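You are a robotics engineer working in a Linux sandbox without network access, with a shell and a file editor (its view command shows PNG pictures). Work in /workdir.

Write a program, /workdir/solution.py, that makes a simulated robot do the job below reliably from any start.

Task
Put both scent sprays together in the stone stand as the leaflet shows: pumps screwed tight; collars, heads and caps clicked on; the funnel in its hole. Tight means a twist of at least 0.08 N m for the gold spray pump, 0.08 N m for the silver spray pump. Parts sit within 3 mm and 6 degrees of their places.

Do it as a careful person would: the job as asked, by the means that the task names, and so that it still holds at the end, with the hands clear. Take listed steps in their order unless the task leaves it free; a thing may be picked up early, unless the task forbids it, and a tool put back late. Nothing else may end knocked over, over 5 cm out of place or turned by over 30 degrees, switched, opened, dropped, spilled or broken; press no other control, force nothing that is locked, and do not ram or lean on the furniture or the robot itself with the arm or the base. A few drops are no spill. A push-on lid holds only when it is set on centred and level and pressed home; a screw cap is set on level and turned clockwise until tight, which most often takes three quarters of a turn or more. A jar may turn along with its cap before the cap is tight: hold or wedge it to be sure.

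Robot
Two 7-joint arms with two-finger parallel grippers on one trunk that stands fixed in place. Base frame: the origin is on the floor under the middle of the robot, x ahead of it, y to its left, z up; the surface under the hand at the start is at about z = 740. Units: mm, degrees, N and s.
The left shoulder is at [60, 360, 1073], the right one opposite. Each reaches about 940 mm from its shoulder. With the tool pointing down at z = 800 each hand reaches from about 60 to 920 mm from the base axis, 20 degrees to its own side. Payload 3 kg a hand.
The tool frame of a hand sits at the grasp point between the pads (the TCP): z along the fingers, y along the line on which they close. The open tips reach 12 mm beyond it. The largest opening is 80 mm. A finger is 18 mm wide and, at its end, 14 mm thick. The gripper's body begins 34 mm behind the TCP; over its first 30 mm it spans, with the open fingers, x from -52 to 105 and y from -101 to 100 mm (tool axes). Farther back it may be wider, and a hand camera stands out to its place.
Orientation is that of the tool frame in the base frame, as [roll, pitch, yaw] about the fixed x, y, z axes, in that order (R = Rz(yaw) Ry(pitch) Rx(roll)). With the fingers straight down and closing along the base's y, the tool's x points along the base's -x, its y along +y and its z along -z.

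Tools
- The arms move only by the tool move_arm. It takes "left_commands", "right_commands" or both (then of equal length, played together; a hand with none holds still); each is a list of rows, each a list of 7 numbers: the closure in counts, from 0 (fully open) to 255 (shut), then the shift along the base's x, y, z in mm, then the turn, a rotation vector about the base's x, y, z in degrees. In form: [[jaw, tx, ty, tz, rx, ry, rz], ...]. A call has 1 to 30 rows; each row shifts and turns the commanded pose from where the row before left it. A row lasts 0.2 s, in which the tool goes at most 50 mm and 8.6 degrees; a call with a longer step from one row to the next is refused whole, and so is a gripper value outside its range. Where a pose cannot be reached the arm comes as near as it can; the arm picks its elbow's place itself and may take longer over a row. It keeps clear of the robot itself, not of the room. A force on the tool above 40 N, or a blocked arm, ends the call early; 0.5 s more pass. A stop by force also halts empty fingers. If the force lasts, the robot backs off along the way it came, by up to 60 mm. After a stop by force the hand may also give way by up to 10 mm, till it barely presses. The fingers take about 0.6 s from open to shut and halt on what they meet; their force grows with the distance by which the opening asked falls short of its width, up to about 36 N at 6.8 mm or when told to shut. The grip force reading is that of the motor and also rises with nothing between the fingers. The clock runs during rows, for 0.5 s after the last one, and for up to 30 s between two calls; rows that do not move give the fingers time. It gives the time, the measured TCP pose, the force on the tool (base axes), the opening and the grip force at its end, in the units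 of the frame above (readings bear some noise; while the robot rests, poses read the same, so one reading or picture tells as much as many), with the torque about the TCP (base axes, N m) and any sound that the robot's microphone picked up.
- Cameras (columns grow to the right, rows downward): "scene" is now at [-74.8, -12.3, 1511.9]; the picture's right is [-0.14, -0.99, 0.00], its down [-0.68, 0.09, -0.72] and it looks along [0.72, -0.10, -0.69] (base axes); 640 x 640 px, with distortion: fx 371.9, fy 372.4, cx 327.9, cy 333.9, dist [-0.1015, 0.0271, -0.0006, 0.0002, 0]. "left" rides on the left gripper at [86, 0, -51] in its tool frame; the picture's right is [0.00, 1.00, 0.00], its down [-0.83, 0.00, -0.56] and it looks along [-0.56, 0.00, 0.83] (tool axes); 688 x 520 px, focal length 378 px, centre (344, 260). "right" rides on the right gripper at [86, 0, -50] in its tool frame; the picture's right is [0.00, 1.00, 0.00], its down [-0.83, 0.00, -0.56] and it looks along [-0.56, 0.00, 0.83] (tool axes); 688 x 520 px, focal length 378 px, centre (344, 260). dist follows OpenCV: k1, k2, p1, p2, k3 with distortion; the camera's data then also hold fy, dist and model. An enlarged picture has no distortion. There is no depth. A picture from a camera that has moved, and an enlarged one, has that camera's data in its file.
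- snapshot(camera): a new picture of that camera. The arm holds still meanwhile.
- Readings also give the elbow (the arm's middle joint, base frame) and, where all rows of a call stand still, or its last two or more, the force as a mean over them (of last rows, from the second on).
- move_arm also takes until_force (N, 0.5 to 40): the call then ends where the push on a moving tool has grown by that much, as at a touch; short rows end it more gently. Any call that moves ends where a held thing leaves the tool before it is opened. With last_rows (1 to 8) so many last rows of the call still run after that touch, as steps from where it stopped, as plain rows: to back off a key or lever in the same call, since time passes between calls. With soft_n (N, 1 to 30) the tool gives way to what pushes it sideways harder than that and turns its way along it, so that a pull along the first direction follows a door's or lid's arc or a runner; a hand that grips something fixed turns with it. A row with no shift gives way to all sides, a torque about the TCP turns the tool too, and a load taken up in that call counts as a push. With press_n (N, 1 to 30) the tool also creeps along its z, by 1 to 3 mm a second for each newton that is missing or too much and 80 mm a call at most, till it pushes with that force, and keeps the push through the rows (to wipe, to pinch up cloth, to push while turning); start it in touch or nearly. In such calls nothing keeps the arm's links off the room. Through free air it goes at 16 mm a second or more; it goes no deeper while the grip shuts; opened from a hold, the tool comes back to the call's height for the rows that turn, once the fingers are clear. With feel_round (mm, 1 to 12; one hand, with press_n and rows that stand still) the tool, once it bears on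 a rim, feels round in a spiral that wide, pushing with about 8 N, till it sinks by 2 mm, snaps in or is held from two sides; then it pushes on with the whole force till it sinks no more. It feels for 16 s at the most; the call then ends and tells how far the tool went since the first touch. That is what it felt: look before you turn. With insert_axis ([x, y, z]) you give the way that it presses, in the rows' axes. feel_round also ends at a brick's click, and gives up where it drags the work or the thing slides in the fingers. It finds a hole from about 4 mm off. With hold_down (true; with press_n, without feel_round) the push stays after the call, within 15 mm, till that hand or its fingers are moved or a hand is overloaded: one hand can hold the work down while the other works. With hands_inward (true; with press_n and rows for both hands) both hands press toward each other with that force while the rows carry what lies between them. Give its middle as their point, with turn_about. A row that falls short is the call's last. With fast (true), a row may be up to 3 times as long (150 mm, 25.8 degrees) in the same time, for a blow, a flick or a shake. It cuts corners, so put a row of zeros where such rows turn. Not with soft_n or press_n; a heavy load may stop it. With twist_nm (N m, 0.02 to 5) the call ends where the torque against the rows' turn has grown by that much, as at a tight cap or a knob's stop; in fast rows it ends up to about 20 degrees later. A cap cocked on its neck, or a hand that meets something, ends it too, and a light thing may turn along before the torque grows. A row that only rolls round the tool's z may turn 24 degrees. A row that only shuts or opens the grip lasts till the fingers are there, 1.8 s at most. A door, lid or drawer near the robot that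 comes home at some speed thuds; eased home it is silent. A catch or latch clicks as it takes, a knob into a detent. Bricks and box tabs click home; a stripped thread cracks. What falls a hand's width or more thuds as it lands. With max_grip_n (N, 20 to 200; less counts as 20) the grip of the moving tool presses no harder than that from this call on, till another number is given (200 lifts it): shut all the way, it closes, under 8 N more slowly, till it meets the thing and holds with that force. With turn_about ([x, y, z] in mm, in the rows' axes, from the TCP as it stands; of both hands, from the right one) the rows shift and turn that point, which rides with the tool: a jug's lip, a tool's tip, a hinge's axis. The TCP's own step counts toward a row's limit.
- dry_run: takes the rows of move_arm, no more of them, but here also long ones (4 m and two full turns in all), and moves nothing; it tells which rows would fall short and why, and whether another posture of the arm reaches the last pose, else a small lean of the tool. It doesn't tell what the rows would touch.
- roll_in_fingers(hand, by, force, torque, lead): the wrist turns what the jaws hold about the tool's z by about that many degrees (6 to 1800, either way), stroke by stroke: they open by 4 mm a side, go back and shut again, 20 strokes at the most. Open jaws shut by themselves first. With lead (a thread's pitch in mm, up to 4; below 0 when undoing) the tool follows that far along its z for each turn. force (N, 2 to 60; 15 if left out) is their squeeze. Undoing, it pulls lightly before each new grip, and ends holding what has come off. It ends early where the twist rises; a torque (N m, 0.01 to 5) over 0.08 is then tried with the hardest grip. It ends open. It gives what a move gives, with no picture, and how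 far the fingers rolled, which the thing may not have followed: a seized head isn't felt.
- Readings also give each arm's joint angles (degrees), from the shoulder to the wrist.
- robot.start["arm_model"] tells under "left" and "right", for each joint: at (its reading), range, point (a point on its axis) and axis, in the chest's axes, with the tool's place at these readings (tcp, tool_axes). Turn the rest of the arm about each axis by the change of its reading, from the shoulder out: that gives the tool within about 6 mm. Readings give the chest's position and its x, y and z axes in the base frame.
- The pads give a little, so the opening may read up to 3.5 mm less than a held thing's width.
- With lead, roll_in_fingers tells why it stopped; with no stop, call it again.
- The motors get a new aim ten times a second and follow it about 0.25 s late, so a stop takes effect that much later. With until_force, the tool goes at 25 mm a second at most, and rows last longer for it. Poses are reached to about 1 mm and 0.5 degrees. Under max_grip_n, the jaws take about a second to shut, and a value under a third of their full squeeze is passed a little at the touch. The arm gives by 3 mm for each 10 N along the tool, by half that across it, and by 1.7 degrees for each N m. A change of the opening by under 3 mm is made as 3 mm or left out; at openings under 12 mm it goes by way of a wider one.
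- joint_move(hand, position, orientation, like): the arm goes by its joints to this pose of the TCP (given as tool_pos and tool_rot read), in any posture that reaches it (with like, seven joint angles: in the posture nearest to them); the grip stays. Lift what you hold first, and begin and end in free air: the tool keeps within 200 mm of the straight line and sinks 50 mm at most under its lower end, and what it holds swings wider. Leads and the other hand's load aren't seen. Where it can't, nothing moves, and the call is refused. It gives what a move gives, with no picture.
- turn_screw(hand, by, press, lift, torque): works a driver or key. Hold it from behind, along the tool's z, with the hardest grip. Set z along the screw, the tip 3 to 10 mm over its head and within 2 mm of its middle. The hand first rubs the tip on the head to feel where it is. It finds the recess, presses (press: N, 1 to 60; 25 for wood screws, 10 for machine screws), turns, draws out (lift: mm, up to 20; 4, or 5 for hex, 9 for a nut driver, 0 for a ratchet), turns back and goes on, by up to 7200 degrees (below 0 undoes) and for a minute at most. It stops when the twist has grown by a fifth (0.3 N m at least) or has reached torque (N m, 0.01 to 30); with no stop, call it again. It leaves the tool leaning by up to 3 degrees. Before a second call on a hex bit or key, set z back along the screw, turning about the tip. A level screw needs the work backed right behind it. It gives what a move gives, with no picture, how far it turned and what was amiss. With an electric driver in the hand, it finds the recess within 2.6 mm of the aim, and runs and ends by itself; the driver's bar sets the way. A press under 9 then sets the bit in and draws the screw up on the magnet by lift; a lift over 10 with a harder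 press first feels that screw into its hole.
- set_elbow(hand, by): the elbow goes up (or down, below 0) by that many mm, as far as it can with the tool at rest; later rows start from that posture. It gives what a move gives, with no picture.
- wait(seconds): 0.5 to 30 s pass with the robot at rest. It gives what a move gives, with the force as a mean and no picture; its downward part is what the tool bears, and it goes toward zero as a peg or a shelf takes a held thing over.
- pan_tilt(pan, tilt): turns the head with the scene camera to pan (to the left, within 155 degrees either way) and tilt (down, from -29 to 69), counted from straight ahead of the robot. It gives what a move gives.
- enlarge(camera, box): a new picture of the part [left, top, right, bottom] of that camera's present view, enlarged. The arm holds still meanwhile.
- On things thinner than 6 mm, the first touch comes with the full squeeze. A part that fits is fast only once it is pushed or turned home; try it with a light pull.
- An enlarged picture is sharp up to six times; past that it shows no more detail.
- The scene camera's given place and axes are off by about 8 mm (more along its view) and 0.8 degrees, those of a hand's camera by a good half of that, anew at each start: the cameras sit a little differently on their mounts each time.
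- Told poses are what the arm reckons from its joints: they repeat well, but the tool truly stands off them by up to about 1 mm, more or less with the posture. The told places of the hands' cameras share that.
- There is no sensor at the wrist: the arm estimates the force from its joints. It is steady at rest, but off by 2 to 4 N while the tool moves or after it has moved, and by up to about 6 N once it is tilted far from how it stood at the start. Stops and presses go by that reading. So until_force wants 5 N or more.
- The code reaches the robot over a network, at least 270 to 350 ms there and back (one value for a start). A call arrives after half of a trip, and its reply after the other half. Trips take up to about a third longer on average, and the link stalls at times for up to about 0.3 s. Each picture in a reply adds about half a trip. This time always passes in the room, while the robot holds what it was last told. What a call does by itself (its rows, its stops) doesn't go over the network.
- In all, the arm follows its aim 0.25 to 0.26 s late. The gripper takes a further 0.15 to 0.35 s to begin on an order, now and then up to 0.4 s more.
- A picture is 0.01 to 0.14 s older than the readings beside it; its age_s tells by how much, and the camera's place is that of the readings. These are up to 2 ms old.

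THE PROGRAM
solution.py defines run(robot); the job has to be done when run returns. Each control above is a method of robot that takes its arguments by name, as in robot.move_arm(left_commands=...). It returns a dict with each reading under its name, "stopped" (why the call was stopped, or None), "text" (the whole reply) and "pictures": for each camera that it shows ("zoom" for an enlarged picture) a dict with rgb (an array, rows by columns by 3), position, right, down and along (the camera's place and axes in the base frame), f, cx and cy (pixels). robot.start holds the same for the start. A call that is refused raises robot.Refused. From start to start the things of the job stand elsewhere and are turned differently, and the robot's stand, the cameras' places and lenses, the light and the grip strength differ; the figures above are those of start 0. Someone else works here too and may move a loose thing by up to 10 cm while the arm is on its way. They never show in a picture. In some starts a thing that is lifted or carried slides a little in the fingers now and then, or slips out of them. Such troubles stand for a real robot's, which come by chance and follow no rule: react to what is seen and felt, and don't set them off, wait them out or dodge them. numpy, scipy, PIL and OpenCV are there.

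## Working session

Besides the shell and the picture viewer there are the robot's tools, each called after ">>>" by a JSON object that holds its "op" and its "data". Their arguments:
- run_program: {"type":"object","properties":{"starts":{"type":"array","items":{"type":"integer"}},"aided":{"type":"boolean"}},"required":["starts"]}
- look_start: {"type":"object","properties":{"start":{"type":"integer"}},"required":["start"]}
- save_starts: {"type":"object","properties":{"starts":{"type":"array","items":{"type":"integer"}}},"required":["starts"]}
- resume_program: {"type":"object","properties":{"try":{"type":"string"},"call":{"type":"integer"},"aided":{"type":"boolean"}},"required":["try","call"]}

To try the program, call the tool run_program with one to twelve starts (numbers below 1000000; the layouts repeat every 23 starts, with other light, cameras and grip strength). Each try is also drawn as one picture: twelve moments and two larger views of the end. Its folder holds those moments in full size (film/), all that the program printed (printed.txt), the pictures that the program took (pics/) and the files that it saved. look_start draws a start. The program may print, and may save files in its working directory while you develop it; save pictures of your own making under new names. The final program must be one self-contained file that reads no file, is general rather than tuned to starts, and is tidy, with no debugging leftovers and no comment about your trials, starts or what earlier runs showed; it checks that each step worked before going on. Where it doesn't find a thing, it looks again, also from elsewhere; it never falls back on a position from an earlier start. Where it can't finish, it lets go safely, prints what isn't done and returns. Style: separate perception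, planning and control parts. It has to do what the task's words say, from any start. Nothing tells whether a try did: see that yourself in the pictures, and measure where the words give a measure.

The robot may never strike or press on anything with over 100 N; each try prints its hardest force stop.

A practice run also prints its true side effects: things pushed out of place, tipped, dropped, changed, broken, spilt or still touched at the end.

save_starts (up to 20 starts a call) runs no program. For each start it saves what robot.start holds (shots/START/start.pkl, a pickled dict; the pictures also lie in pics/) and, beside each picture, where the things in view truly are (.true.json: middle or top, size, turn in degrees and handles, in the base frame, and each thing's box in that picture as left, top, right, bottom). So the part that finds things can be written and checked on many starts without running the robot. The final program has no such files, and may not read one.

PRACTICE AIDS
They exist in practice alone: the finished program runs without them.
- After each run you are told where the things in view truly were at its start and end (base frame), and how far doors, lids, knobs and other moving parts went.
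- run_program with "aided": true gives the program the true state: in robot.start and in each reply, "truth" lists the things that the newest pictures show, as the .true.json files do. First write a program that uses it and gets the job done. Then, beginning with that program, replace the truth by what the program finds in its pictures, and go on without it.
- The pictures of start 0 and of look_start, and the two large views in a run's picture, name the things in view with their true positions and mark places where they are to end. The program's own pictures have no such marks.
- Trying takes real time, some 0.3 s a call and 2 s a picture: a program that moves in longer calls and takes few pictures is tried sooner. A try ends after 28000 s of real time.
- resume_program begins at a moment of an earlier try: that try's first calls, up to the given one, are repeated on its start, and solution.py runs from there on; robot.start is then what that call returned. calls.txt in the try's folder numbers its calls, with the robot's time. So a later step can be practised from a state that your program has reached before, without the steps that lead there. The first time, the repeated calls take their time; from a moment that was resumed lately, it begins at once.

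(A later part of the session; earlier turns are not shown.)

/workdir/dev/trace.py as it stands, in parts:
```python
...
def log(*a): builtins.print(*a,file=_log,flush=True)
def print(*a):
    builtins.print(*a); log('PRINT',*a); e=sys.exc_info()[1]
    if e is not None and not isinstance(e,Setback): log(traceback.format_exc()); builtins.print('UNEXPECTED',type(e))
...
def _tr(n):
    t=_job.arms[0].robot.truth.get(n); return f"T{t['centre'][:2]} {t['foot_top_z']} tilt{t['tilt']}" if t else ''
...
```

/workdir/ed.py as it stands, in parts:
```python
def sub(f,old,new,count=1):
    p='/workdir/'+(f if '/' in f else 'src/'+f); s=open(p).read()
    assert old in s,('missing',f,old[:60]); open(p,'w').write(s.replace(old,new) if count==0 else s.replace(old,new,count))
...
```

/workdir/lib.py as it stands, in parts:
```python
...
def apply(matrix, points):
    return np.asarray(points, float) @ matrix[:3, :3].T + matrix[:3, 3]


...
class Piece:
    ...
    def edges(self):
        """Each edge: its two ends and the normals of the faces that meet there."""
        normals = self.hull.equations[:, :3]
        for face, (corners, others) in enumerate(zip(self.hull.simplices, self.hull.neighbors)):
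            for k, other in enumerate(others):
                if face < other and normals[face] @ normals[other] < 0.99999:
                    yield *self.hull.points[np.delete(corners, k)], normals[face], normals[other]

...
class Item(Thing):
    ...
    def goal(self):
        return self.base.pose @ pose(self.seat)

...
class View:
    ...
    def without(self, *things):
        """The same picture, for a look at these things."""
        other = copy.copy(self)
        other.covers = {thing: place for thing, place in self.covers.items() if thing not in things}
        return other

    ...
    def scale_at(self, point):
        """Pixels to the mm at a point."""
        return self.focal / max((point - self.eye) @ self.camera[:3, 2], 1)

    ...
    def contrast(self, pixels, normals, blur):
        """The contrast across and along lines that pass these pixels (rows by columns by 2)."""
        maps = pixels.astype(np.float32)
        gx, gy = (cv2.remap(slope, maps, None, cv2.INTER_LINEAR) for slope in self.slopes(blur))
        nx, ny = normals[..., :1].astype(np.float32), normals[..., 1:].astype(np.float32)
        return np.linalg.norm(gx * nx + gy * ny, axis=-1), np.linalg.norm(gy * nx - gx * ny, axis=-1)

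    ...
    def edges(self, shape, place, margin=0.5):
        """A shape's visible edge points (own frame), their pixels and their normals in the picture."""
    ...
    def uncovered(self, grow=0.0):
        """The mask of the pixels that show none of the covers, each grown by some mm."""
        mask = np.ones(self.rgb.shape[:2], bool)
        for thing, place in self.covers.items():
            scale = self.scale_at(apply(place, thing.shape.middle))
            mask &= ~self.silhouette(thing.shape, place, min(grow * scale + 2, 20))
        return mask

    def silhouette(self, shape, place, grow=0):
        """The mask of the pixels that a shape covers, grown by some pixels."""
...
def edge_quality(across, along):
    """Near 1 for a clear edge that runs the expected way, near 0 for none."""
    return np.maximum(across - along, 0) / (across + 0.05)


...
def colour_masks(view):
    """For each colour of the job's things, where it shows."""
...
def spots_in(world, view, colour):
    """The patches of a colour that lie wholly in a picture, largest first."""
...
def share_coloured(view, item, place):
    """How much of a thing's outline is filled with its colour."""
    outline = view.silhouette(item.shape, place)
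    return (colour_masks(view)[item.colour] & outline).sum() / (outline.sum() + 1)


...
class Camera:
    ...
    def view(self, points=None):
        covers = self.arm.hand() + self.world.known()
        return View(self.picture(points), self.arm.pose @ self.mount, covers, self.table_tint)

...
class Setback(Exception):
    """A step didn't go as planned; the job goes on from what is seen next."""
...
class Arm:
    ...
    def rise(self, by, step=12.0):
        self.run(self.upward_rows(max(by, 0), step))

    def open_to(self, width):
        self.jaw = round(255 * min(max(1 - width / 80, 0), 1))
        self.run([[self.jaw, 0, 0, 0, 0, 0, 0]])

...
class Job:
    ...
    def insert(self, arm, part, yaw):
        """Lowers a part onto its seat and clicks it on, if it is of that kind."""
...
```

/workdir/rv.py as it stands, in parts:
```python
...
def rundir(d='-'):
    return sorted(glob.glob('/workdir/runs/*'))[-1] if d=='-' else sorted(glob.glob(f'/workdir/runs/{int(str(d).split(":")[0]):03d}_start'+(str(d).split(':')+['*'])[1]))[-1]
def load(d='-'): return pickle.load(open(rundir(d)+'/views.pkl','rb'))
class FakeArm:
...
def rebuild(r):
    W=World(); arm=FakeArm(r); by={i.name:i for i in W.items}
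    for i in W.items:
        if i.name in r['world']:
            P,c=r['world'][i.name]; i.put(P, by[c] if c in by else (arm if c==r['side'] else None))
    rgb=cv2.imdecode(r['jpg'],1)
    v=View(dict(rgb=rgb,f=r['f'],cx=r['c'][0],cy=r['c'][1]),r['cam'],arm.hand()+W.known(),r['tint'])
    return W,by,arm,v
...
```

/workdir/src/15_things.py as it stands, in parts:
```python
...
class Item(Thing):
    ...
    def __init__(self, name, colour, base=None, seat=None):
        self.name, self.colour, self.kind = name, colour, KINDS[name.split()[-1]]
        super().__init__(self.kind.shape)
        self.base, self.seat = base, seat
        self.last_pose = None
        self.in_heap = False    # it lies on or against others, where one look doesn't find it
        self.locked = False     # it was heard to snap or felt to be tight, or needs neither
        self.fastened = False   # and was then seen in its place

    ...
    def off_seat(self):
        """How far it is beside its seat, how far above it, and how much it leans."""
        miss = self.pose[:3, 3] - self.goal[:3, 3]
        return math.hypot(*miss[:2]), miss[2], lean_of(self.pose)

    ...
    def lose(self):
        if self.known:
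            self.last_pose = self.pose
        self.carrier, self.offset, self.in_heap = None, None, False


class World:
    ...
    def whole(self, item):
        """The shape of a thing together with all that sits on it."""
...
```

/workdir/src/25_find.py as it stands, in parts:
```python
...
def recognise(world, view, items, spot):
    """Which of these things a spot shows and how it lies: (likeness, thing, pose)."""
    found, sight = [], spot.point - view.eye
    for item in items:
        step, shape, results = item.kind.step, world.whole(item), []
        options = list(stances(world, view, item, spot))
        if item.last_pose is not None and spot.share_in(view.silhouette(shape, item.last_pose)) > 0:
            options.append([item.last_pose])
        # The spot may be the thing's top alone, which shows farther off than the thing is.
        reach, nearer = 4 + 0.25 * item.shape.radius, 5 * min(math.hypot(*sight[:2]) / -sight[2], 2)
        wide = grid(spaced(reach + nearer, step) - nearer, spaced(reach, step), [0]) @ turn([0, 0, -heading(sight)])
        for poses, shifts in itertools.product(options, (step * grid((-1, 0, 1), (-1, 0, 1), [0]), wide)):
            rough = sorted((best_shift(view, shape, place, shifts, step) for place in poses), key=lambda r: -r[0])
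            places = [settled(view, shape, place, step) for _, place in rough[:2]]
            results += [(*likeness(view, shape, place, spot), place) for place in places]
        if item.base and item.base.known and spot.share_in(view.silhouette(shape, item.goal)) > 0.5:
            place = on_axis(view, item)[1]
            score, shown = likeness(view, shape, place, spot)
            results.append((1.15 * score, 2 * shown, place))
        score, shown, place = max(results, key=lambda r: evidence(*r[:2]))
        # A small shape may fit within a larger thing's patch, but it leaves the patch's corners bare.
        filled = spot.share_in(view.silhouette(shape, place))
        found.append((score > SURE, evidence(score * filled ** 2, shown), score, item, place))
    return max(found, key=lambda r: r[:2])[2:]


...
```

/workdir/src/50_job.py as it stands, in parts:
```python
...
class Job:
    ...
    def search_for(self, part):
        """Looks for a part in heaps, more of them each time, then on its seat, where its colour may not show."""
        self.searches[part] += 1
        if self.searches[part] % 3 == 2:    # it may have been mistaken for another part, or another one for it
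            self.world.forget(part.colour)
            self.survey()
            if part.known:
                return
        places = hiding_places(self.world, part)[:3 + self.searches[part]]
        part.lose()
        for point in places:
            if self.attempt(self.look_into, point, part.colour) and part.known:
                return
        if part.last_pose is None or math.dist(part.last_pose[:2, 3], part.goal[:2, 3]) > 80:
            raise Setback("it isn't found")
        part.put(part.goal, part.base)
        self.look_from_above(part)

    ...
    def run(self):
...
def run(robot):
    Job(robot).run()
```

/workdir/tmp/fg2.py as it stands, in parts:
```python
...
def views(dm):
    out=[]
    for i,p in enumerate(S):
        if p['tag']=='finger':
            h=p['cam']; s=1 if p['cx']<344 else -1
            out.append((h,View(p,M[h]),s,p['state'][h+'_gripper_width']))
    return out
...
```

```bash
cd /workdir && cat src/20_fit.py src/40_arm.py
```

```text
# =============================================================================
# 2. Perception
# =============================================================================

# Brightness and two colour differences; colour tells an outline from a shadow.
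CHANNELS = np.array([[0.25, 0.35, 0.25], [1.2, -1.2, 0.0], [0.8, 0.8, -1.6]], np.float32)


class View:
    """A pinhole picture. 'covers' maps things that hide what is behind them to their poses."""

    def __init__(self, picture, camera, covers=(), table_tint=(0, 0)):
        self.rgb = picture["rgb"]
        self.table_tint = table_tint
        self.focal = picture["f"]
        self.centre = np.array([picture["cx"], picture["cy"]]) - 0.5
        self.size = np.array(self.rgb.shape[1::-1])
        self.camera = camera
        self.eye = camera[:3, 3]
        self.covers = {thing: thing.pose for thing in covers}
        self._slopes = {}

    def without(self, *things):
        """The same picture, for a look at these things."""
        other = copy.copy(self)
        other.covers = {thing: place for thing, place in self.covers.items() if thing not in things}
        return other

    def with_moved(self, *things):
        """The same picture, now that more is known of where these things are."""
        other = copy.copy(self)
        other.covers = {**self.covers, **{thing: thing.pose for thing in things}}
        return other

    def project(self, points):
        seen = apply(inverse(self.camera), points)
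        return self.centre + self.focal * seen[..., :2] / np.maximum(seen[..., 2:], 1)

    def on_level(self, pixels, z):
        """The points at height z that show at these pixels."""
        flat = (np.asarray(pixels, float) - self.centre) / self.focal
        rays = np.concatenate([flat, np.ones_like(flat[..., :1])], axis=-1) @ self.camera[:3, :3].T
        return self.eye + rays * (z - self.eye[2]) / np.minimum(rays[..., 2:], -1e-3)

    def scale_at(self, point):
        """Pixels to the mm at a point."""
        return self.focal / max((point - self.eye) @ self.camera[:3, 2], 1)

    def contains(self, pixels, border=3):
        return ((pixels > border) & (pixels < self.size - 1 - border)).all(axis=-1)

    def slopes(self, blur):
        """The picture's contrast across x and across y, channel by channel."""
        blur = 2 ** (round(2 * math.log2(max(blur, 1.0))) / 2)
        if blur not in self._slopes:
            level = np.log(cv2.GaussianBlur(self.rgb.astype(np.float32), (0, 0), blur) + 25) @ CHANNELS.T
            self._slopes[blur] = [cv2.Sobel(level, cv2.CV_32F, dx, 1 - dx) * (blur * 0.31) for dx in (1, 0)]
        return self._slopes[blur]

    def contrast(self, pixels, normals, blur):
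        """The contrast across and along lines that pass these pixels (rows by columns by 2)."""
        maps = pixels.astype(np.float32)
        gx, gy = (cv2.remap(slope, maps, None, cv2.INTER_LINEAR) for slope in self.slopes(blur))
        nx, ny = normals[..., :1].astype(np.float32), normals[..., 1:].astype(np.float32)
        return np.linalg.norm(gx * nx + gy * ny, axis=-1), np.linalg.norm(gy * nx - gx * ny, axis=-1)

    def covered(self, points, margin=0.0):
        hidden = np.zeros(len(points), bool)
        for thing, place in self.covers.items():
            back = inverse(place)
            hidden |= thing.shape.hides(apply(back, points), apply(back, self.eye), margin)
        return hidden

    def edges(self, shape, place, margin=0.5):
        """A shape's visible edge points (own frame), their pixels and their normals in the picture."""
        index = shape.visible(apply(inverse(place), self.eye))
        points = apply(place, shape.points[index])
        pixels = self.project(points)
        ways = self.project(points + shape.tangents[index] @ place[:3, :3].T) - pixels
        lengths = np.linalg.norm(ways, axis=1)
        keep = self.contains(pixels) & (lengths > 0.25 * self.scale_at(apply(place, shape.middle)))
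        keep[keep] = ~self.covered(points[keep], margin)
        normals = ways[keep, ::-1] * [1, -1] / lengths[keep, None]
        return shape.points[index[keep]], pixels[keep], normals

    def share_shown(self, shape, place, margin=0.5):
        """How much of what faces the camera lies in the picture and isn't hidden."""
        return len(self.edges(shape, place, margin)[0]) / len(shape.visible(apply(inverse(place), self.eye)))

    def tint(self):
        """Each pixel's redness and yellowness beyond the table's. Shadows don't show in it."""
        level = np.log(cv2.GaussianBlur(self.rgb.astype(np.float32), (0, 0), 0.8 + self.focal / 1200) + 5)
        return level[..., :2] - level[..., 1:] - np.float32(self.table_tint)

    def in_work_area(self):
        """The mask of the pixels that show the table's work area, or things on it."""
        pixels = grid(*map(np.arange, self.size)).reshape(*self.size, 2).swapaxes(0, 1)
        points = self.on_level(pixels, TABLE)[..., :2]
        return ((points > WORK_AREA[0]) & (points < WORK_AREA[1])).all(axis=-1)

    def uncovered(self, grow=0.0):
        """The mask of the pixels that show none of the covers, each grown by some mm."""
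        mask = np.ones(self.rgb.shape[:2], bool)
        for thing, place in self.covers.items():
            scale = self.scale_at(apply(place, thing.shape.middle))
            mask &= ~self.silhouette(thing.shape, place, min(grow * scale + 2, 20))
        return mask

    def silhouette(self, shape, place, grow=0):
        """The mask of the pixels that a shape covers, grown by some pixels."""
        mask = np.zeros(self.rgb.shape[:2], np.uint8)
        for piece in shape.pieces:
            corners = apply(place, piece.corners)
            if ((corners - self.eye) @ self.camera[:3, 2]).min() > 1:
                outline = cv2.convexHull(np.clip(self.project(corners), -9000, 9000).round().astype(np.int32))
                cv2.fillConvexPoly(mask, outline, 1)
                cv2.polylines(mask, [outline], True, 1, 1 + 2 * round(grow))
        return mask > 0


def edge_quality(across, along):
    """Near 1 for a clear edge that runs the expected way, near 0 for none."""
    return np.maximum(across - along, 0) / (across + 0.05)


def edge_score(view, shape, place, tolerance=0.3):
    """The share of a shape's edges that the picture shows, from 0 to 1."""
    _, pixels, normals = view.edges(shape, place)
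    if len(pixels) < 10:
        return 0.0
    span = max(tolerance * view.scale_at(apply(place, shape.middle)), 0.8)
    probes = pixels[:, None] + np.linspace(-span, span, 5)[:, None] * normals[:, None]
    quality = edge_quality(*view.contrast(probes, normals[:, None], span / 1.5)).max(axis=1)
    return float(quality.sum() / (len(quality) + 4))


def best_shift(view, shape, place, shifts, step):
    """Tries shifts of a pose that lie about a step apart. Gives the best score and its pose."""
    points, _, normals = view.edges(shape, place)
    if len(points) < 10:
        return 0.0, place
    some = np.linspace(0, len(points) - 1, min(len(points), 70)).astype(int)
    pixels = view.project(apply(place, points[some]) + shifts[:, None])
    blur = 0.5 * step * view.scale_at(apply(place, shape.middle))
    scores = edge_quality(*view.contrast(pixels, normals[some], blur)).sum(axis=1) / (len(some) + 4)
    return float(scores.max()), pose(shifts[scores.argmax()]) @ place


def match_edges(view, shape, place, reach):
    """Looks across each edge of a shape for the picture's edge, up to 'reach' mm away."""
    points, pixels, normals = view.edges(shape, place, margin=min(reach, 1.5) + 0.2)
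    if not len(points):
        return points, pixels, normals, np.zeros(0)
    span = max(reach * view.scale_at(apply(place, shape.middle)), 2.0)
    steps = np.linspace(-span, span, 25)
    across, along = view.contrast(pixels[:, None] + steps[:, None] * normals[:, None], normals[:, None], span / 6)
    peaks = (across[:, 1:-1] >= across[:, :-2]) & (across[:, 1:-1] > across[:, 2:])
    quality = edge_quality(across, along)[:, 1:-1] * peaks
    best = (quality * across[:, 1:-1] ** 0.3 * np.exp(-0.8 * (steps[1:-1] / span) ** 2)).argmax(axis=1)
    rows = np.arange(len(points))
    before, at, after = (across[rows, best + k] for k in range(3))
    shift = np.clip(0.5 * (before - after) / np.minimum(before - 2 * at + after, -1e-9), -0.5, 0.5)
    offsets = steps[best + 1] + shift * (steps[1] - steps[0])
    return points, pixels + offsets[:, None] * normals, normals, quality[rows, best]


def fit(sightings, spread, reaches, start=None):
    """Finds the unknowns with which shapes fall on the pictures' edges.

    A sighting is (view, shape, place), where place(unknowns) is the shape's pose.
    'spread' tells how far from zero each unknown is expected.
    """
    spread = np.asarray(spread, float)
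    unknowns = np.zeros(len(spread)) if start is None else np.array(start, float)
    for reach in reaches:
        matches = [match_edges(view, shape, place(unknowns), reach) for view, shape, place in sightings]
        weights = np.concatenate([match[3] for match in matches])
        slacks = [max(reach * view.scale_at(apply(place(unknowns), shape.middle)) / 4, 0.5)
                  for view, shape, place in sightings]

        def misses(values):
            return np.concatenate([
                ((view.project(apply(place(values), points)) - found) * normals).sum(axis=1) / slack
                for (view, _, place), (points, found, normals, _), slack in zip(sightings, matches, slacks)])

        slopes = np.column_stack([misses(unknowns + step) for step in 0.01 * np.eye(len(spread))])
        miss = misses(unknowns)
        slopes = (slopes - miss[:, None]) / 0.01
        change = np.zeros(len(spread))
        for softness in (4, 2, 1, 1, 1):
            trust = 0.3 * weights / (1 + ((miss + slopes @ change) / softness) ** 2)
            normal = slopes.T @ (trust[:, None] * slopes) + np.diag(spread ** -2)
            change = -np.linalg.solve(normal, slopes.T @ (trust * miss) + unknowns / spread ** 2)
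        unknowns = unknowns + change
    return unknowns


def refined(view, shape, place, spread, reaches, axes=np.eye(3), shift=np.zeros(3)):
    """Fits one pose, shifted along and turned about these axes through the shape's middle.

    It is expected at 'place', and the fit begins a 'shift' from there.
    Blur makes a thing look a little larger or smaller, so its size is an unknown, too.
    """
    middle = pose(apply(place, shape.middle), axes)
    rest = inverse(middle) @ place

    def moved(change):
        return middle @ pose(change[:3], turn(change[3:6]) * (1 + change[6] / 100)) @ rest

    change = fit([(view, shape, moved)], (*spread, 0.5 if shape.radius < 60 else 0.1), reaches,
                 start=[*shift @ axes, 0, 0, 0, 0])
    return moved([*change[:6], 0])


def best_of(view, shape, places):
    """The score and the pose that fit best. The first one, which is what was expected, wins a near tie."""
    scores = [edge_score(view, shape, place) for place in places]
    best = int(np.argmax(scores)) if max(scores) > scores[0] + 0.025 else 0
    return scores[best], places[best]


def camera_mount(wide, close_ups, opening):
    """Where a camera truly sits in the tool frame, from pictures of the fingers taken in that frame."""
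    marks = finger_marks(opening)
    shifts = grid(spaced(12, 1.2), spaced(12, 1.2), spaced(24, 2)) @ wide.camera[:3, :3].T
    _, start = best_shift(wide, marks, pose(), shifts, 1.2)

    def moved(change):
        return nudged(start, change)

    change = fit([(view, marks, moved) for view in close_ups], [4, 4, 4, 0.6, 0.6, 0.6], [1.2, 1, 0.6, 0.4, 0.25, 0.25])
    score = min(edge_score(view, marks, moved(change), 0.15) for view in close_ups)
    return inverse(moved(change)) @ wide.camera, score


# =============================================================================
# 4. Control
# =============================================================================

class Arm:
    """One arm with its gripper. Every move starts from the pose last read."""

    known, carrier = True, None

    def __init__(self, robot, side):
        self.robot, self.side, self.reach = robot, side, Reach(side)
        self.jaw, self.sounds = 0, []
        self.read(robot.start)

    def read(self, reply):
        axes = Rotation.from_euler("xyz", reply[self.side + "_tool_rot"], degrees=True).as_matrix()
        self.pose = pose(reply[self.side + "_tool_pos"], axes)
        self.opening, self.joints = reply[self.side + "_gripper_width"], reply[self.side + "_joint angles"]
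        self.sounds.append(str(reply.get("heard", "")))
        return reply

    def rides_on(self, _):
        return False

    @property
    def spec(self):
        pitch, bank, yaw = Rotation.from_matrix(self.pose[:3, :3] @ DOWN).as_euler("yxz", degrees=True)
        return self.reach.unwound([*self.pose[:3, 3], yaw, -pitch, bank])

    def hand(self):
        return [Thing(FINGER, self, place) for place in finger_poses(self.opening)] + [Thing(PALM, self, pose())]

    def rows(self, specs, step, turn_step=7.0):
        rows, here, start = [], self.pose, self.spec
        for goal in specs:
            count = math.ceil(max(math.dist(start[:3], goal[:3]) / step, math.dist(start[3:], goal[3:]) / turn_step, 1))
            for there in map(hand_pose, np.linspace(start, goal, count + 1)[1:]):
                rows.append([self.jaw, *(there - here)[:3, 3].tolist(), *turn_between(here, there).tolist()])
                here = there
            start = goal
        return rows

    def run(self, rows, **options):
        """Plays rows. Gives why they were stopped, or None."""
        for first in range(0, len(rows), 30):
            reply = self.read(self.robot.move_arm(**{self.side + "_commands": rows[first:first + 30]}, **options))
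            if reply["stopped"]:
                if "left the tool" in reply["stopped"]:
                    raise Setback("it slipped out of the fingers")
                return reply["stopped"]
        return None

    def can_follow(self, specs, other=None):
        """Whether the hand gets to these poses, once the other one has made way."""
        own, aside = self.rows(specs, 400, 40), other.rows([other.reach.rest], 600, 90) if other else []
        commands = {self.side + "_commands": [[self.jaw] + 6 * [0]] * len(aside) + own}
        if other:
            commands[other.side + "_commands"] = aside + [[other.jaw] + 6 * [0]] * len(own)
        return len(own + aside) <= 30 and "every row is in reach" in self.robot.dry_run(**commands)

    @property
    def twisted(self):
        """Whether the elbow has drifted far to one side, from where the shoulder can run into its stops."""
        return abs(self.joints[2]) > 40

    def untangle(self):
        """Rises and goes by the joints to the resting pose, with the elbow up."""
        if self.pose[2, 3] < REST[2] - 10:
            self.rise(REST[2] - self.pose[2, 3], 30)
        rest = self.reach.rest
        self.read(self.robot.joint_move(hand=self.side, position=rest[:3].tolist(),
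                                        orientation=[180, 0, wrapped(180 + rest[3])], like=REST_JOINTS))

    def move(self, *specs, step=40.0):
        """Moves through free air."""
        specs = [self.reach.unwound(spec) for spec in specs]
        stopped = self.run(self.rows(specs, step))
        if stopped or math.dist(self.pose[:3, 3], specs[-1][:3]) > 6:
            raise Setback(f"the {self.side} hand didn't get there ({stopped or 'out of reach'})")

    def feel_to(self, spec, step=4.0):
        """Moves slowly, as far as a touch. Tells whether there was one."""
        spec = self.reach.unwound(spec)
        if math.dist(spec[:3], self.spec[:3]) < 1.8:    # tiny moves come out about twice as long as asked
            spec[:3] = (spec[:3] + self.spec[:3]) / 2
        touched = self.run(self.rows([spec], step), until_force=7) is not None
        if not touched and math.dist(spec[:3], self.spec[:3]) > 6:
            raise Setback(f"the {self.side} hand doesn't reach that far")
        return touched

    def upward_rows(self, by, step):
        count = math.ceil(abs(by) / step)
        return [[self.jaw, 0, 0, by / count, 0, 0, 0] for _ in range(count)]

    def lower(self, by, step):
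        """Goes straight down, as far as a touch, and the last stretch slowly."""
        slow = min(by, 9.0)
        self.run(self.upward_rows(slow - by, step) + self.upward_rows(-slow, 1.3), until_force=7)

    def rise(self, by, step=12.0):
        self.run(self.upward_rows(max(by, 0), step))

    def open_to(self, width):
        self.jaw = round(255 * min(max(1 - width / 80, 0), 1))
        self.run([[self.jaw, 0, 0, 0, 0, 0, 0]])

    def press(self, force, rows=8, **options):
        """Pushes straight down."""
        return self.run([[self.jaw, 0, 0, 0, 0, 0, 0]] * rows, press_n=force, insert_axis=[0, 0, -1], **options)

    def screw(self, angle, lead, grip, torque):
        """Turns what the fingers hold, clockwise from above. Gives how far, and whether the torque stopped it."""
        reply = self.read(self.robot.roll_in_fingers(hand=self.side, by=angle, force=grip, torque=torque, lead=lead))
        self.jaw = round(255 * (1 - self.opening / 80))
        return reply.get("fingers rolled", 0), "torque asked" in str(reply["stopped"])

    def heard(self, sound):
        return any(sound in entry for entry in self.sounds)
```

```bash
cd /workdir && sed -n 322,353p runs/047_start106/log.txt | cut -c1-220; OMP_NUM_THREADS=1 python3 rv.py 47:106 86-94,103,132,164 4 450
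```

```text
  [639] move l 1x j255 [0.2, 1.4, -1.0, 0.5, 0.1, 0.2]  -> [684.2, 71.6, 874.4] F[-2.2, -0.5, -1.9] w25.2 q[9, 39, 19, 93, -16, 50, -41]  
 track stone stand v85 s0.67 moved 0.63 [632.1, 63.2, 740.1] lean 0.0 hd -170.6  
 held gold collar v86 s0.78 True o[-0.08  0.05 24.36] slant -0.6 spin 0.0  
== line_up left gold collar -75.0 28 1.0
  [642] move l 3x j255 [-0.8, -0.1, -11.9, -0.0, -0.0, 0.2] {'until_force': 7} -> [682.9, 72.1, 862.9] F[-0.7, -1.6, -1.6] w0.0 q[9, 40, 18, 94, -16, 49, -40] STOP  the held thing left the tool 
PRINT gold collar: it slipped out of the fingers
  [643] move l 1x j255 [0, 0, 0, 0, 0, 0]  -> [682.9, 72.2, 863.0] F[-0.8, -1.9, -1.5] w0.0 q[9, 40, 18, 94, -16, 49, -40]  
  [645] move l 2x j255 [0.0, 0.0, 16.5, 0.0, 0.0, 0.0]  -> [683.2, 72.2, 879.3] F[-1.7, 0.1, -2.5] w0.0 q[9, 38, 19, 94, -16, 51, -41]  
  [646] move l 5x j0 [-63.2, -32.2, 160.7, -0.5, -0.3, 34.6]  -> [619.6, 40.2, 1039.1] F[-1.3, -0.6, -2.5] w80.1 q[14, 19, 18, 99, -6, 63, -6]  
  [652] move l 14x j0 [-239.6, 479.8, 10.9, 0.0, 0.0, 49.8]  -> [380.4, 520.5, 1051.3] F[-1.0, -0.8, -1.2] w80.1 q[-16, -33, -10, 154, -6, 60, -12]  
  [656] move r 14x j0 [239.8, 480.5, -10.4, -0.0, 0.1, 49.8]  -> [620.3, -40.0, 1041.1] F[0.4, -1.2, -0.5] w79.5 q[37, 18, -8, 98, 3, 63, -12]  
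  [660] move r 14x j0 [-240.3, -480.0, 8.9, 0.1, 0.0, -50.2]  -> [379.1, -520.5, 1048.6] F[0.7, 1.1, -0.7] w79.5 q[4, -37, -29, 153, -20, 62, 0]  
  [664] move l 10x j0 [159.6, -330.5, -11.3, 0.9, -7.7, -9.7]  -> [540.7, 189.3, 1040.1] F[-1.1, -0.1, -1.7] w80.1 q[2, -8, 18, 134, 0, 46, 20]  
  [666] move l 3x j0 [-110.7, -39.3, -0.1, -0.2, 15.5, -0.2]  -> [429.3, 150.3, 1040.2] F[-0.9, 0.0, -1.3] w80.1 q[8, -16, 20, 139, 10, 64, 21]  
  [670] move l 8x j0 [-29.3, -90.3, -40.2, 3.3, 6.5, -49.9]  -> [400.5, 59.6, 1000.3] F[-0.6, 0.4, -1.4] w80.1 q[16, -3, 26, 130, -1, 67, -8]  
  [674] move l 12x j0 [-20.5, 460.4, 49.7, -5.3, -13.6, 60.2]  -> [379.6, 520.5, 1049.5] F[-0.3, -1.3, -0.9] w80.1 q[-19, -33, -8, 154, -5, 59, -13]  
  [678] move r 12x j0 [20.9, 460.5, -48.6, -4.9, 13.4, 60.1]  -> [399.3, -59.2, 1000.8] F[0.0, -1.9, -0.6] w79.5 q[42, -3, 0, 130, -2, 67, -6]  
  [682] move r 12x j0 [-19.3, -460.8, 49.2, 5.1, -13.5, -60.0]  -> [380.0, -520.5, 1049.6] F[0.3, 0.0, -0.1] w79.5 q[4, -37, -29, 153, -19, 62, -1]  
  [686] move l 9x j0 [280.4, -190.5, -9.5, 0.2, 0.2, -20.1]  -> [660.4, 330.9, 1039.9] F[-0.9, -1.3, -1.6] w80.1 q[-3, 11, 6, 109, -1, 60, -6]  
  [690] move l 9x j0 [-280.4, 189.1, 10.1, 0.1, -0.2, 19.6]  -> [380.6, 518.4, 1049.7] F[-1.2, -0.1, -2.7] w80.1 q[-19, -33, -7, 154, -4, 59, -13]  
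  [693] move r 10x j0 [160.0, 330.5, -9.6, -1.2, -7.6, 9.9]  -> [540.7, -188.1, 1039.3] F[-0.3, -2.7, -0.6] w79.5 q[26, -8, -6, 134, -5, 46, 24]  
 recog v97 ['gold collar'] a149 -> 0.15 gold collar [916.4, -528.8, 757.5] lean 107.0 hd 110.6  
  [697] move r 3x j0 [-110.7, 38.1, 0.7, 0.4, 15.7, 0.2]  -> [429.0, -151.4, 1040.5] F[3.0, -0.8, -0.2] w79.5 q[30, -16, -2, 139, 3, 63, 27]  
  [701] move r 10x j0 [-49.0, -368.6, 9.5, -0.6, -7.2, -10.0]  -> [379.6, -520.7, 1050.1] F[0.1, 1.1, -2.3] w79.5 q[6, -38, -31, 153, -20, 63, 0]  
  [704] move l 6x j0 [139.4, -138.4, -49.7, -1.4, 5.0, 10.2]  -> [520.3, 378.9, 999.3] F[-0.3, -1.2, -1.4] w80.1 q[-10, -7, 8, 137, 3, 55, 15]  
  [709] move l 14x j0 [119.7, 41.1, -39.3, -5.8, -12.3, -89.9]  -> [639.2, 420.7, 960.2] F[-1.4, 0.3, -2.5] w80.1 q[-16, 13, 8, 120, 12, 46, -86]  
  [713] move l 12x j0 [-259.2, 99.3, 89.8, 4.7, 8.0, 80.0]  -> [379.2, 520.0, 1050.1] F[-1.8, -0.4, -1.7] w80.1 q[-31, -33, 4, 154, 2, 59, -19]  
  [716] move r 9x j0 [280.4, 190.7, -10.1, -0.4, -0.4, 20.0]  -> [661.3, -329.2, 1040.6] F[1.7, -2.5, -1.8] w79.5 q[25, 12, -23, 109, 5, 61, -11]  
 recog v102 ['gold collar'] a254 -> 0.22 gold collar [941.9, -530.4, 757.5] lean 106.5 hd 95.0  
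 recog v103 ['gold collar'] a73 -> 0.40 gold collar [833.6, -529.2, 757.8] lean 108.7 hd 93.1  
== approach gold collar 
plan gold collar: right seat slant 60.0 o[13.87  0.   14.47] c1.9 start [ 832.6 -509.2  756.9   93.1  -48.7    0. ] end [678.   73.1 829.4 -15.   60.    0. ] (1.3s)
```

View /workdir/tmp/m.png

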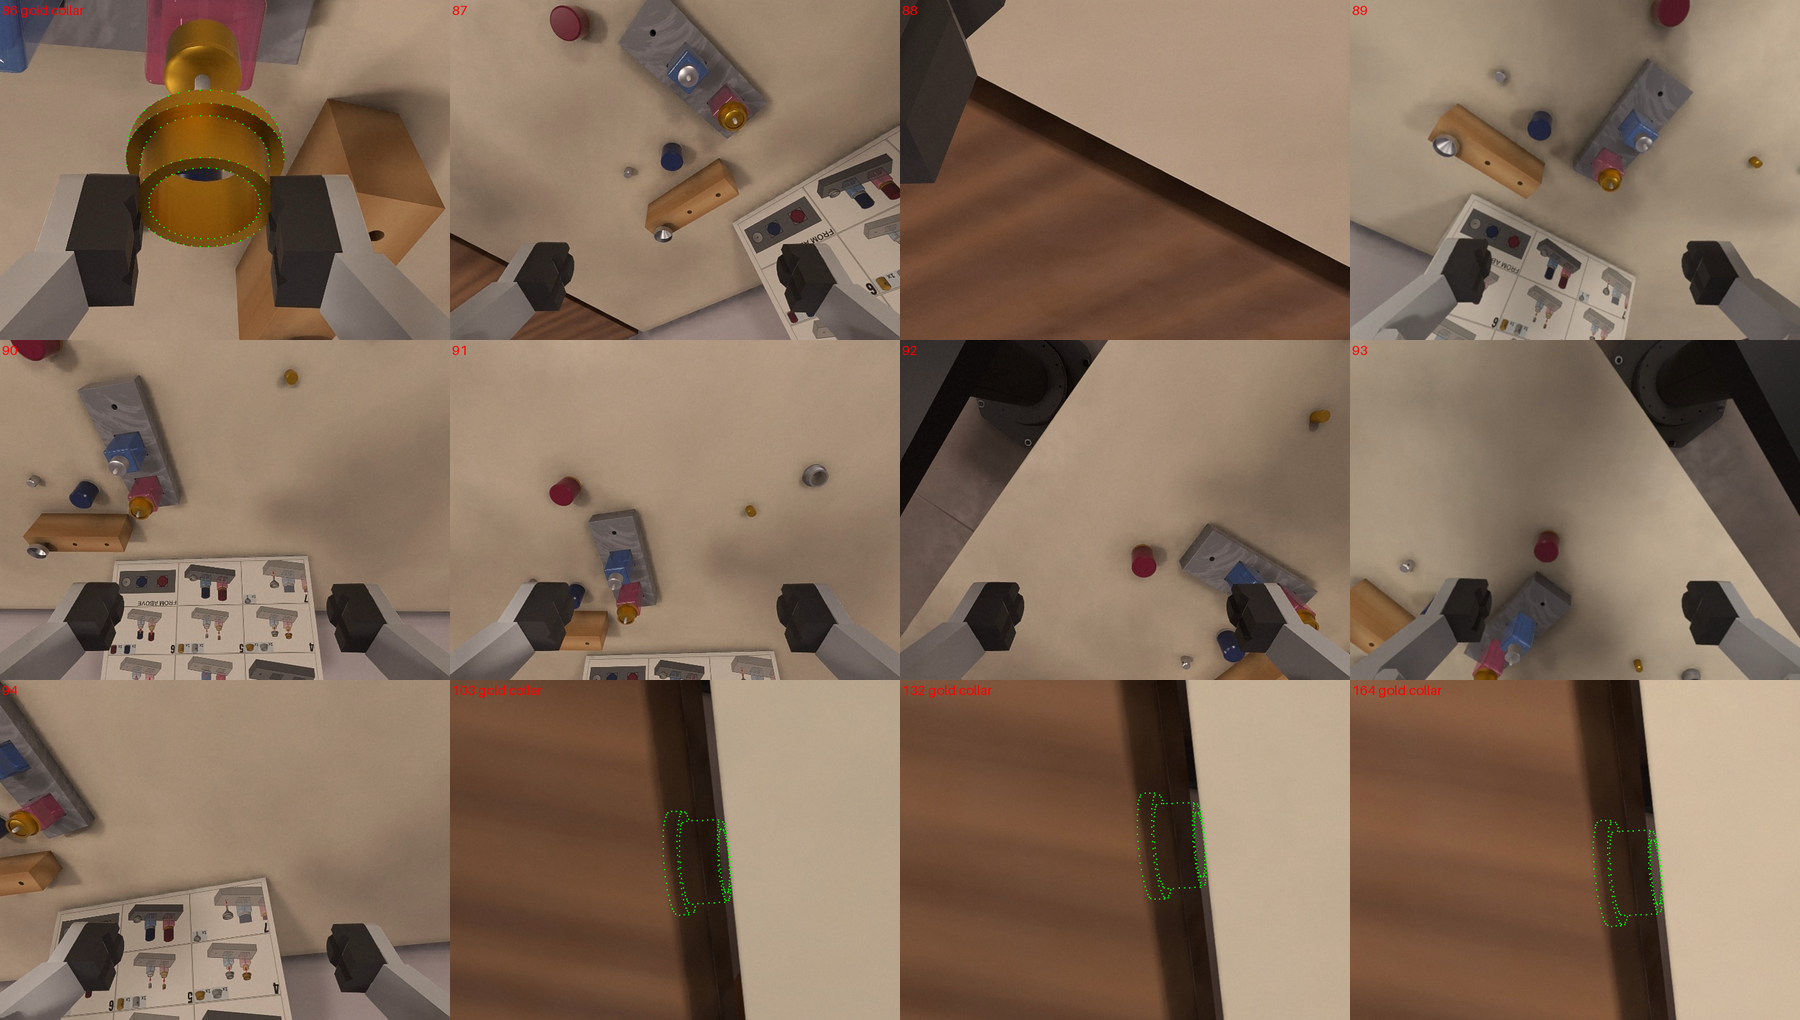

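```bash
cd /workdir && ls runs | wc -l && ls runs/*/views.pkl | wc -l && cat > tmp/ways.py <<'EOF'
import sys,re,glob,pickle; sys.path.insert(0,'/workdir')
from rv import *
import scipy.linalg
def stats(view,shape,place,tolerance=0.3):
    _, pixels, normals = view.edges(shape, place)
    if len(pixels)<10: return 0,0
    span = max(tolerance * view.scale_at(apply(place, shape.middle)), 0.8)
    probes = pixels[:, None] + np.linspace(-span, span, 5)[:, None] * normals[:, None]
    q = edge_quality(*view.contrast(probes, normals[:, None], span / 1.5)).max(axis=1)
    ev=scipy.linalg.eigvalsh(normals.T@(q[:,None]*normals),normals.T@normals+1e-6*np.eye(2))
    return q.sum()/(len(q)+4),ev[0]
out=[]
dirs=[d for d in sorted(glob.glob('/workdir/runs/*')) if int(d.split('/')[-1][:3])>=30 and glob.glob(d+'/views.pkl')]
for d in dirs[int(sys.argv[1])::2]:
    V=pickle.load(open(d+'/views.pkl','rb'))
    for l in open(d+'/log.txt'):
        m=re.match(r' recog v(\d+) .*-> ([\d.]+) ([a-z ]+) \[',l)
        if not m or float(m[2])<0.3: continue
        k=int(m[1]); r=V[k]; n=m[3]
        P=[p for a,p in r['fits'] if a==n][0]
        try: W,by,arm,v=rebuild(r)
        except Exception as e: continue
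        s,w=stats(v,by[n].shape,P)
        out.append((d.split('/')[-1],k,n,float(m[2]),s,w,share_coloured(v,by[n],P),P[:3,3].round().tolist()))
pickle.dump(out,open(f'/workdir/tmp/ways{sys.argv[1]}.pkl','wb'))
EOF
export OMP_NUM_THREADS=1; (timeout 560 python3 tmp/ways.py 0 & timeout 560 python3 tmp/ways.py 1; wait); python3 - <<'EOF'
import pickle,numpy as np
o=pickle.load(open('/workdir/tmp/ways0.pkl','rb'))+pickle.load(open('/workdir/tmp/ways1.pkl','rb'))
print(len(o))
t=[r for r in o if abs(r[7][1])<500 and r[3]>0.36]; f=[r for r in o if abs(r[7][1])>=500]
for r in sorted(t,key=lambda r:r[5])[:25]: print(r[0],r[1],r[2],*np.round(r[3:7],2),r[7])
print('false')
for r in sorted(f,key=lambda r:-r[5])[:12]: print(r[0],r[1],r[2],*np.round(r[3:7],2),r[7])
EOF
```

```text
172
112
1743
034_start3 289 gold head 0.39 0.47 0.17 0.97 [716.0, 38.0, 747.0]
035_start5 53 gold pump 0.39 0.39 0.21 0.66 [640.0, 134.0, 751.0]
035_start5 64 gold pump 0.4 0.4 0.22 0.66 [641.0, 133.0, 751.0]
034_start3 293 gold head 0.38 0.42 0.22 0.97 [718.0, 38.0, 747.0]
035_start5 57 gold pump 0.4 0.4 0.22 0.66 [639.0, 134.0, 751.0]
034_start3 310 gold head 0.45 0.48 0.25 0.97 [717.0, 38.0, 747.0]
034_start3 307 gold head 0.42 0.49 0.25 0.99 [661.0, 95.0, 747.0]
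034_start5 116 pink flacon 0.39 0.39 0.27 0.8 [480.0, -54.0, 782.0]
034_start5 112 pink flacon 0.39 0.39 0.28 0.8 [480.0, -55.0, 783.0]
034_start5 124 pink flacon 0.39 0.39 0.28 0.8 [480.0, -54.0, 782.0]
035_start3 80 silver pump 0.41 0.43 0.28 0.66 [712.0, -106.0, 751.0]
034_start5 104 pink flacon 0.39 0.39 0.28 0.8 [479.0, -54.0, 783.0]
035_start3 65 silver pump 0.42 0.47 0.28 0.69 [710.0, -111.0, 751.0]
034_start5 108 pink flacon 0.39 0.39 0.29 0.8 [480.0, -55.0, 783.0]
034_start5 120 pink flacon 0.39 0.39 0.29 0.8 [480.0, -54.0, 782.0]
035_start3 87 silver pump 0.43 0.46 0.32 0.77 [713.0, -207.0, 750.0]
039_start70 59 silver pump 0.47 0.46 0.32 0.75 [369.0, 219.0, 750.0]
034_start3 333 funnel 0.4 0.39 0.33 0.72 [550.0, 316.0, 743.0]
043_start93 259 silver pump 0.49 0.47 0.34 0.8 [368.0, 217.0, 749.0]
036_start9 44 silver pump 0.4 0.45 0.34 0.8 [694.0, -80.0, 750.0]
035_start4 106 blue flacon 0.39 0.4 0.34 0.96 [676.0, 250.0, 740.0]
039_start26 60 silver pump 0.47 0.45 0.34 0.79 [491.0, -73.0, 750.0]
030_start47 9 silver pump 0.46 0.43 0.35 0.64 [781.0, -10.0, 750.0]
039_start72 59 silver pump 0.48 0.46 0.35 0.81 [490.0, -75.0, 750.0]
030_start26 56 silver pump 0.46 0.45 0.35 0.79 [491.0, -74.0, 750.0]
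false
047_start106 374 gold collar 0.3 0.34 0.26 0.18 [853.0, -539.0, 757.0]
038_start61 15 gold head 0.33 0.39 0.23 0.57 [919.0, -523.0, 747.0]
047_start106 138 gold collar 0.34 0.46 0.2 0.54 [941.0, -526.0, 758.0]
047_start106 135 gold collar 0.37 0.38 0.2 0.18 [860.0, -536.0, 757.0]
047_start106 286 gold collar 0.31 0.35 0.18 0.18 [890.0, -538.0, 757.0]
047_start106 291 gold collar 0.34 0.34 0.18 0.13 [887.0, -537.0, 757.0]
047_start106 132 gold collar 0.41 0.43 0.17 0.2 [792.0, -531.0, 758.0]
047_start106 110 gold collar 0.33 0.36 0.16 0.15 [904.0, -529.0, 758.0]
047_start106 289 gold collar 0.41 0.43 0.16 0.2 [828.0, -530.0, 758.0]
047_start106 105 gold collar 0.33 0.35 0.15 0.16 [888.0, -538.0, 757.0]
047_start106 103 gold collar 0.4 0.42 0.15 0.2 [834.0, -529.0, 758.0]
047_start106 329 gold collar 0.36 0.39 0.15 0.14 [866.0, -531.0, 758.0]
```

```bash
cd /workdir && python3 - <<'EOF'
import pickle,numpy as np
o=pickle.load(open('/workdir/tmp/ways0.pkl','rb'))+pickle.load(open('/workdir/tmp/ways1.pkl','rb'))
t=[r for r in o if abs(r[7][1])<500 and r[3]>0.36]; f=[r for r in o if abs(r[7][1])>=500]
for n in sorted({r[2] for r in t}):
    c=np.array([r[6] for r in t if r[2]==n]); print(n,len(c),np.sort(c)[:5].round(2),np.median(c).round(2))
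print('false')
for r in sorted(f,key=lambda r:-r[6])[:14]: print(r[0],r[1],r[2],*np.round(r[3:7],2),r[7])
print(sorted(abs(r[7][1]) for r in t)[-10:])
EOF
sed -n 343,351p runs/047_start106/log.txt | cut -c1-150 >/dev/null
cat > tmp/seat106.py <<'EOF'
import sys; sys.path.insert(0,'/workdir')
from rv import *
V=load('47:106')
for k in (87,89,90,91,94):
    W,by,arm,v=rebuild(V[k])
    bearers=[W.stand]
    m=colour_masks(v)['gold']; sil=v.silhouette(by['gold collar'].shape,by['gold collar'].goal)
    print(k,[(s.point.round(),round(s.area)) for s in spots_in(W,v,'gold')], (m&sil).sum(), (m&sil&v.without(W.stand).uncovered(3)).sum(), v.scale_at(by['gold collar'].goal[:3,3]))
EOF
OMP_NUM_THREADS=1 python3 tmp/seat106.py
```

```text
blue cap 143 [0.52 0.57 0.58 0.6  0.61] 0.78
blue flacon 146 [0.58 0.64 0.65 0.65 0.66] 0.89
funnel 138 [0.28 0.28 0.35 0.43 0.43] 0.67
gold collar 130 [0.67 0.67 0.69 0.7  0.72] 0.88
gold head 132 [0.78 0.78 0.8  0.88 0.91] 0.96
gold pump 174 [0.5  0.5  0.52 0.52 0.52] 0.58
pink flacon 145 [0.73 0.75 0.77 0.77 0.77] 0.95
rack 65 [0.88 0.9  0.91 0.91 0.91] 0.92
red cap 130 [0.39 0.57 0.58 0.62 0.63] 0.87
silver collar 121 [0.43 0.45 0.51 0.57 0.58] 0.64
silver head 131 [0.39 0.4  0.4  0.41 0.41] 0.53
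silver pump 157 [0.42 0.45 0.52 0.54 0.54] 0.72
stone stand 73 [0.66 0.68 0.91 0.91 0.93] 0.96
false
038_start61 15 gold head 0.33 0.39 0.23 0.57 [919.0, -523.0, 747.0]
047_start106 138 gold collar 0.34 0.46 0.2 0.54 [941.0, -526.0, 758.0]
047_start106 225 gold collar 0.31 0.34 0.14 0.43 [669.0, -527.0, 758.0]
047_start106 259 gold collar 0.32 0.33 0.13 0.37 [668.0, -527.0, 758.0]
047_start106 257 gold collar 0.3 0.3 0.11 0.33 [678.0, -531.0, 758.0]
047_start106 380 gold collar 0.3 0.3 0.13 0.3 [676.0, -532.0, 758.0]
047_start106 383 gold collar 0.3 0.31 0.12 0.29 [679.0, -531.0, 758.0]
047_start106 194 gold collar 0.3 0.3 0.13 0.29 [676.0, -531.0, 758.0]
047_start106 162 gold collar 0.3 0.32 0.12 0.27 [783.0, -530.0, 758.0]
047_start106 371 gold collar 0.4 0.43 0.15 0.24 [793.0, -530.0, 758.0]
047_start106 132 gold collar 0.41 0.43 0.17 0.2 [792.0, -531.0, 758.0]
047_start106 289 gold collar 0.41 0.43 0.16 0.2 [828.0, -530.0, 758.0]
047_start106 103 gold collar 0.4 0.42 0.15 0.2 [834.0, -529.0, 758.0]
047_start106 258 gold collar 0.32 0.32 0.12 0.2 [903.0, -532.0, 758.0]
[446.0, 449.0, 450.0, 451.0, 452.0, 470.0, 472.0, 472.0, 473.0, 474.0]
87 [(array([ 936., -510.,  750.]), 969)] 1550 0 1.2971749631963565
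89 [] 947 0 1.0801754137933115
90 [] 1023 0 1.0742283927460332
91 [] 732 0 0.9330537951228794
94 [] 1517 0 1.2039754989548546
```

```bash
cd /workdir && cat ed.py && python3 - <<'EOF'
from ed import sub
sub('src/20_fit.py','''def edge_score(view, shape, place, tolerance=0.3):
    """The share of a shape's edges that the picture shows, from 0 to 1."""
    _, pixels, normals = view.edges(shape, place)
    if len(pixels) < 10:
        return 0.0
    span = max(tolerance * view.scale_at(apply(place, shape.middle)), 0.8)
    probes = pixels[:, None] + np.linspace(-span, span, 5)[:, None] * normals[:, None]
    quality = edge_quality(*view.contrast(probes, normals[:, None], span / 1.5)).max(axis=1)
    return float(quality.sum() / (len(quality) + 4))
''','''def edges_shown(view, shape, place, tolerance):
    """How clearly the picture shows each of a shape's edges, and their normals. A handful count as none."""
    _, pixels, normals = view.edges(shape, place)
    if len(pixels) < 10:
        return np.zeros(len(pixels)), normals
    span = max(tolerance * view.scale_at(apply(place, shape.middle)), 0.8)
    probes = pixels[:, None] + np.linspace(-span, span, 5)[:, None] * normals[:, None]
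    return edge_quality(*view.contrast(probes, normals[:, None], span / 1.5)).max(axis=1), normals


def edge_score(view, shape, place, tolerance=0.3):
    """The share of a shape's edges that the picture shows, from 0 to 1."""
    quality, _ = edges_shown(view, shape, place, tolerance)
    return float(quality.sum() / (len(quality) + 4))


def weakest_way(view, shape, place):
    """The edge score for the direction in which it is lowest: straight lines, as at the table's edge, fit one only."""
    quality, normals = edges_shown(view, shape, place, 0.3)
    angles = np.radians(np.arange(0, 180, 15))
    weights = (normals @ (np.cos(angles), np.sin(angles))) ** 2
    return float((quality @ weights / (weights.sum(axis=0) + 0.1)).min())
''')
sub('src/25_find.py','''    return max(found, key=lambda r: r[:2])[2:]
''','''    score, item, place = max(found, key=lambda r: r[:2])[2:]
    return min(score, 1.35 * weakest_way(view, world.whole(item), place)), item, place
''')
sub('src/15_things.py','''        self.last_pose = None
''','''        self.last_pose = None
        self.lost_by_seat = False
''')
sub('src/15_things.py','''            self.last_pose = self.pose
''','''            self.last_pose = self.pose
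            if self.base and self.base.known and self.off_seat()[0] < 80:
                self.lost_by_seat = True
''')
sub('src/50_job.py','''        if part.last_pose is None or math.dist(part.last_pose[:2, 3], part.goal[:2, 3]) > 80:
''','''        if not part.lost_by_seat:
''')
EOF
cat > dev/seatdrop.py <<'EOF'

# stress test: every part is let fall once over its seat
_dropped=set(); _lu=Job.line_up
def _line_up(s,arm,part,yaw,height,tol):
    if part not in _dropped:
        _dropped.add(part)
        if int(abs(arm.robot.start['left_tool_pos'][0])*10+len(_dropped))%2: _lu(s,arm,part,yaw,height,tol)
        arm.open_to(arm.opening+8); arm.run([[arm.jaw,0,0,0,0,0,0]]*4); arm.rise(25); arm.open_to(0)
        arm.robot.snapshot(camera=arm.side); log('#### DROPPED',part.name,round(part.off_seat()[1]),_tr(part.name))
        raise Setback('let fall')
    _lu(s,arm,part,yaw,height,tol)
Job.line_up=_line_up
EOF
python3 build.py trace.py seatdrop.py && python3 -c "import solution" && rm -f log.txt
```

```text
def sub(f,old,new,count=1):
    p='/workdir/'+(f if '/' in f else 'src/'+f); s=open(p).read()
    assert old in s,('missing',f,old[:60]); open(p,'w').write(s.replace(old,new) if count==0 else s.replace(old,new,count))
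def between(f,a,b,new):
    p='/workdir/'+(f if '/' in f else 'src/'+f); s=open(p).read()
    i=s.index(a); j=s.index(b,i+1) if b else len(s); open(p,'w').write(s[:i]+new+s[j:])
```

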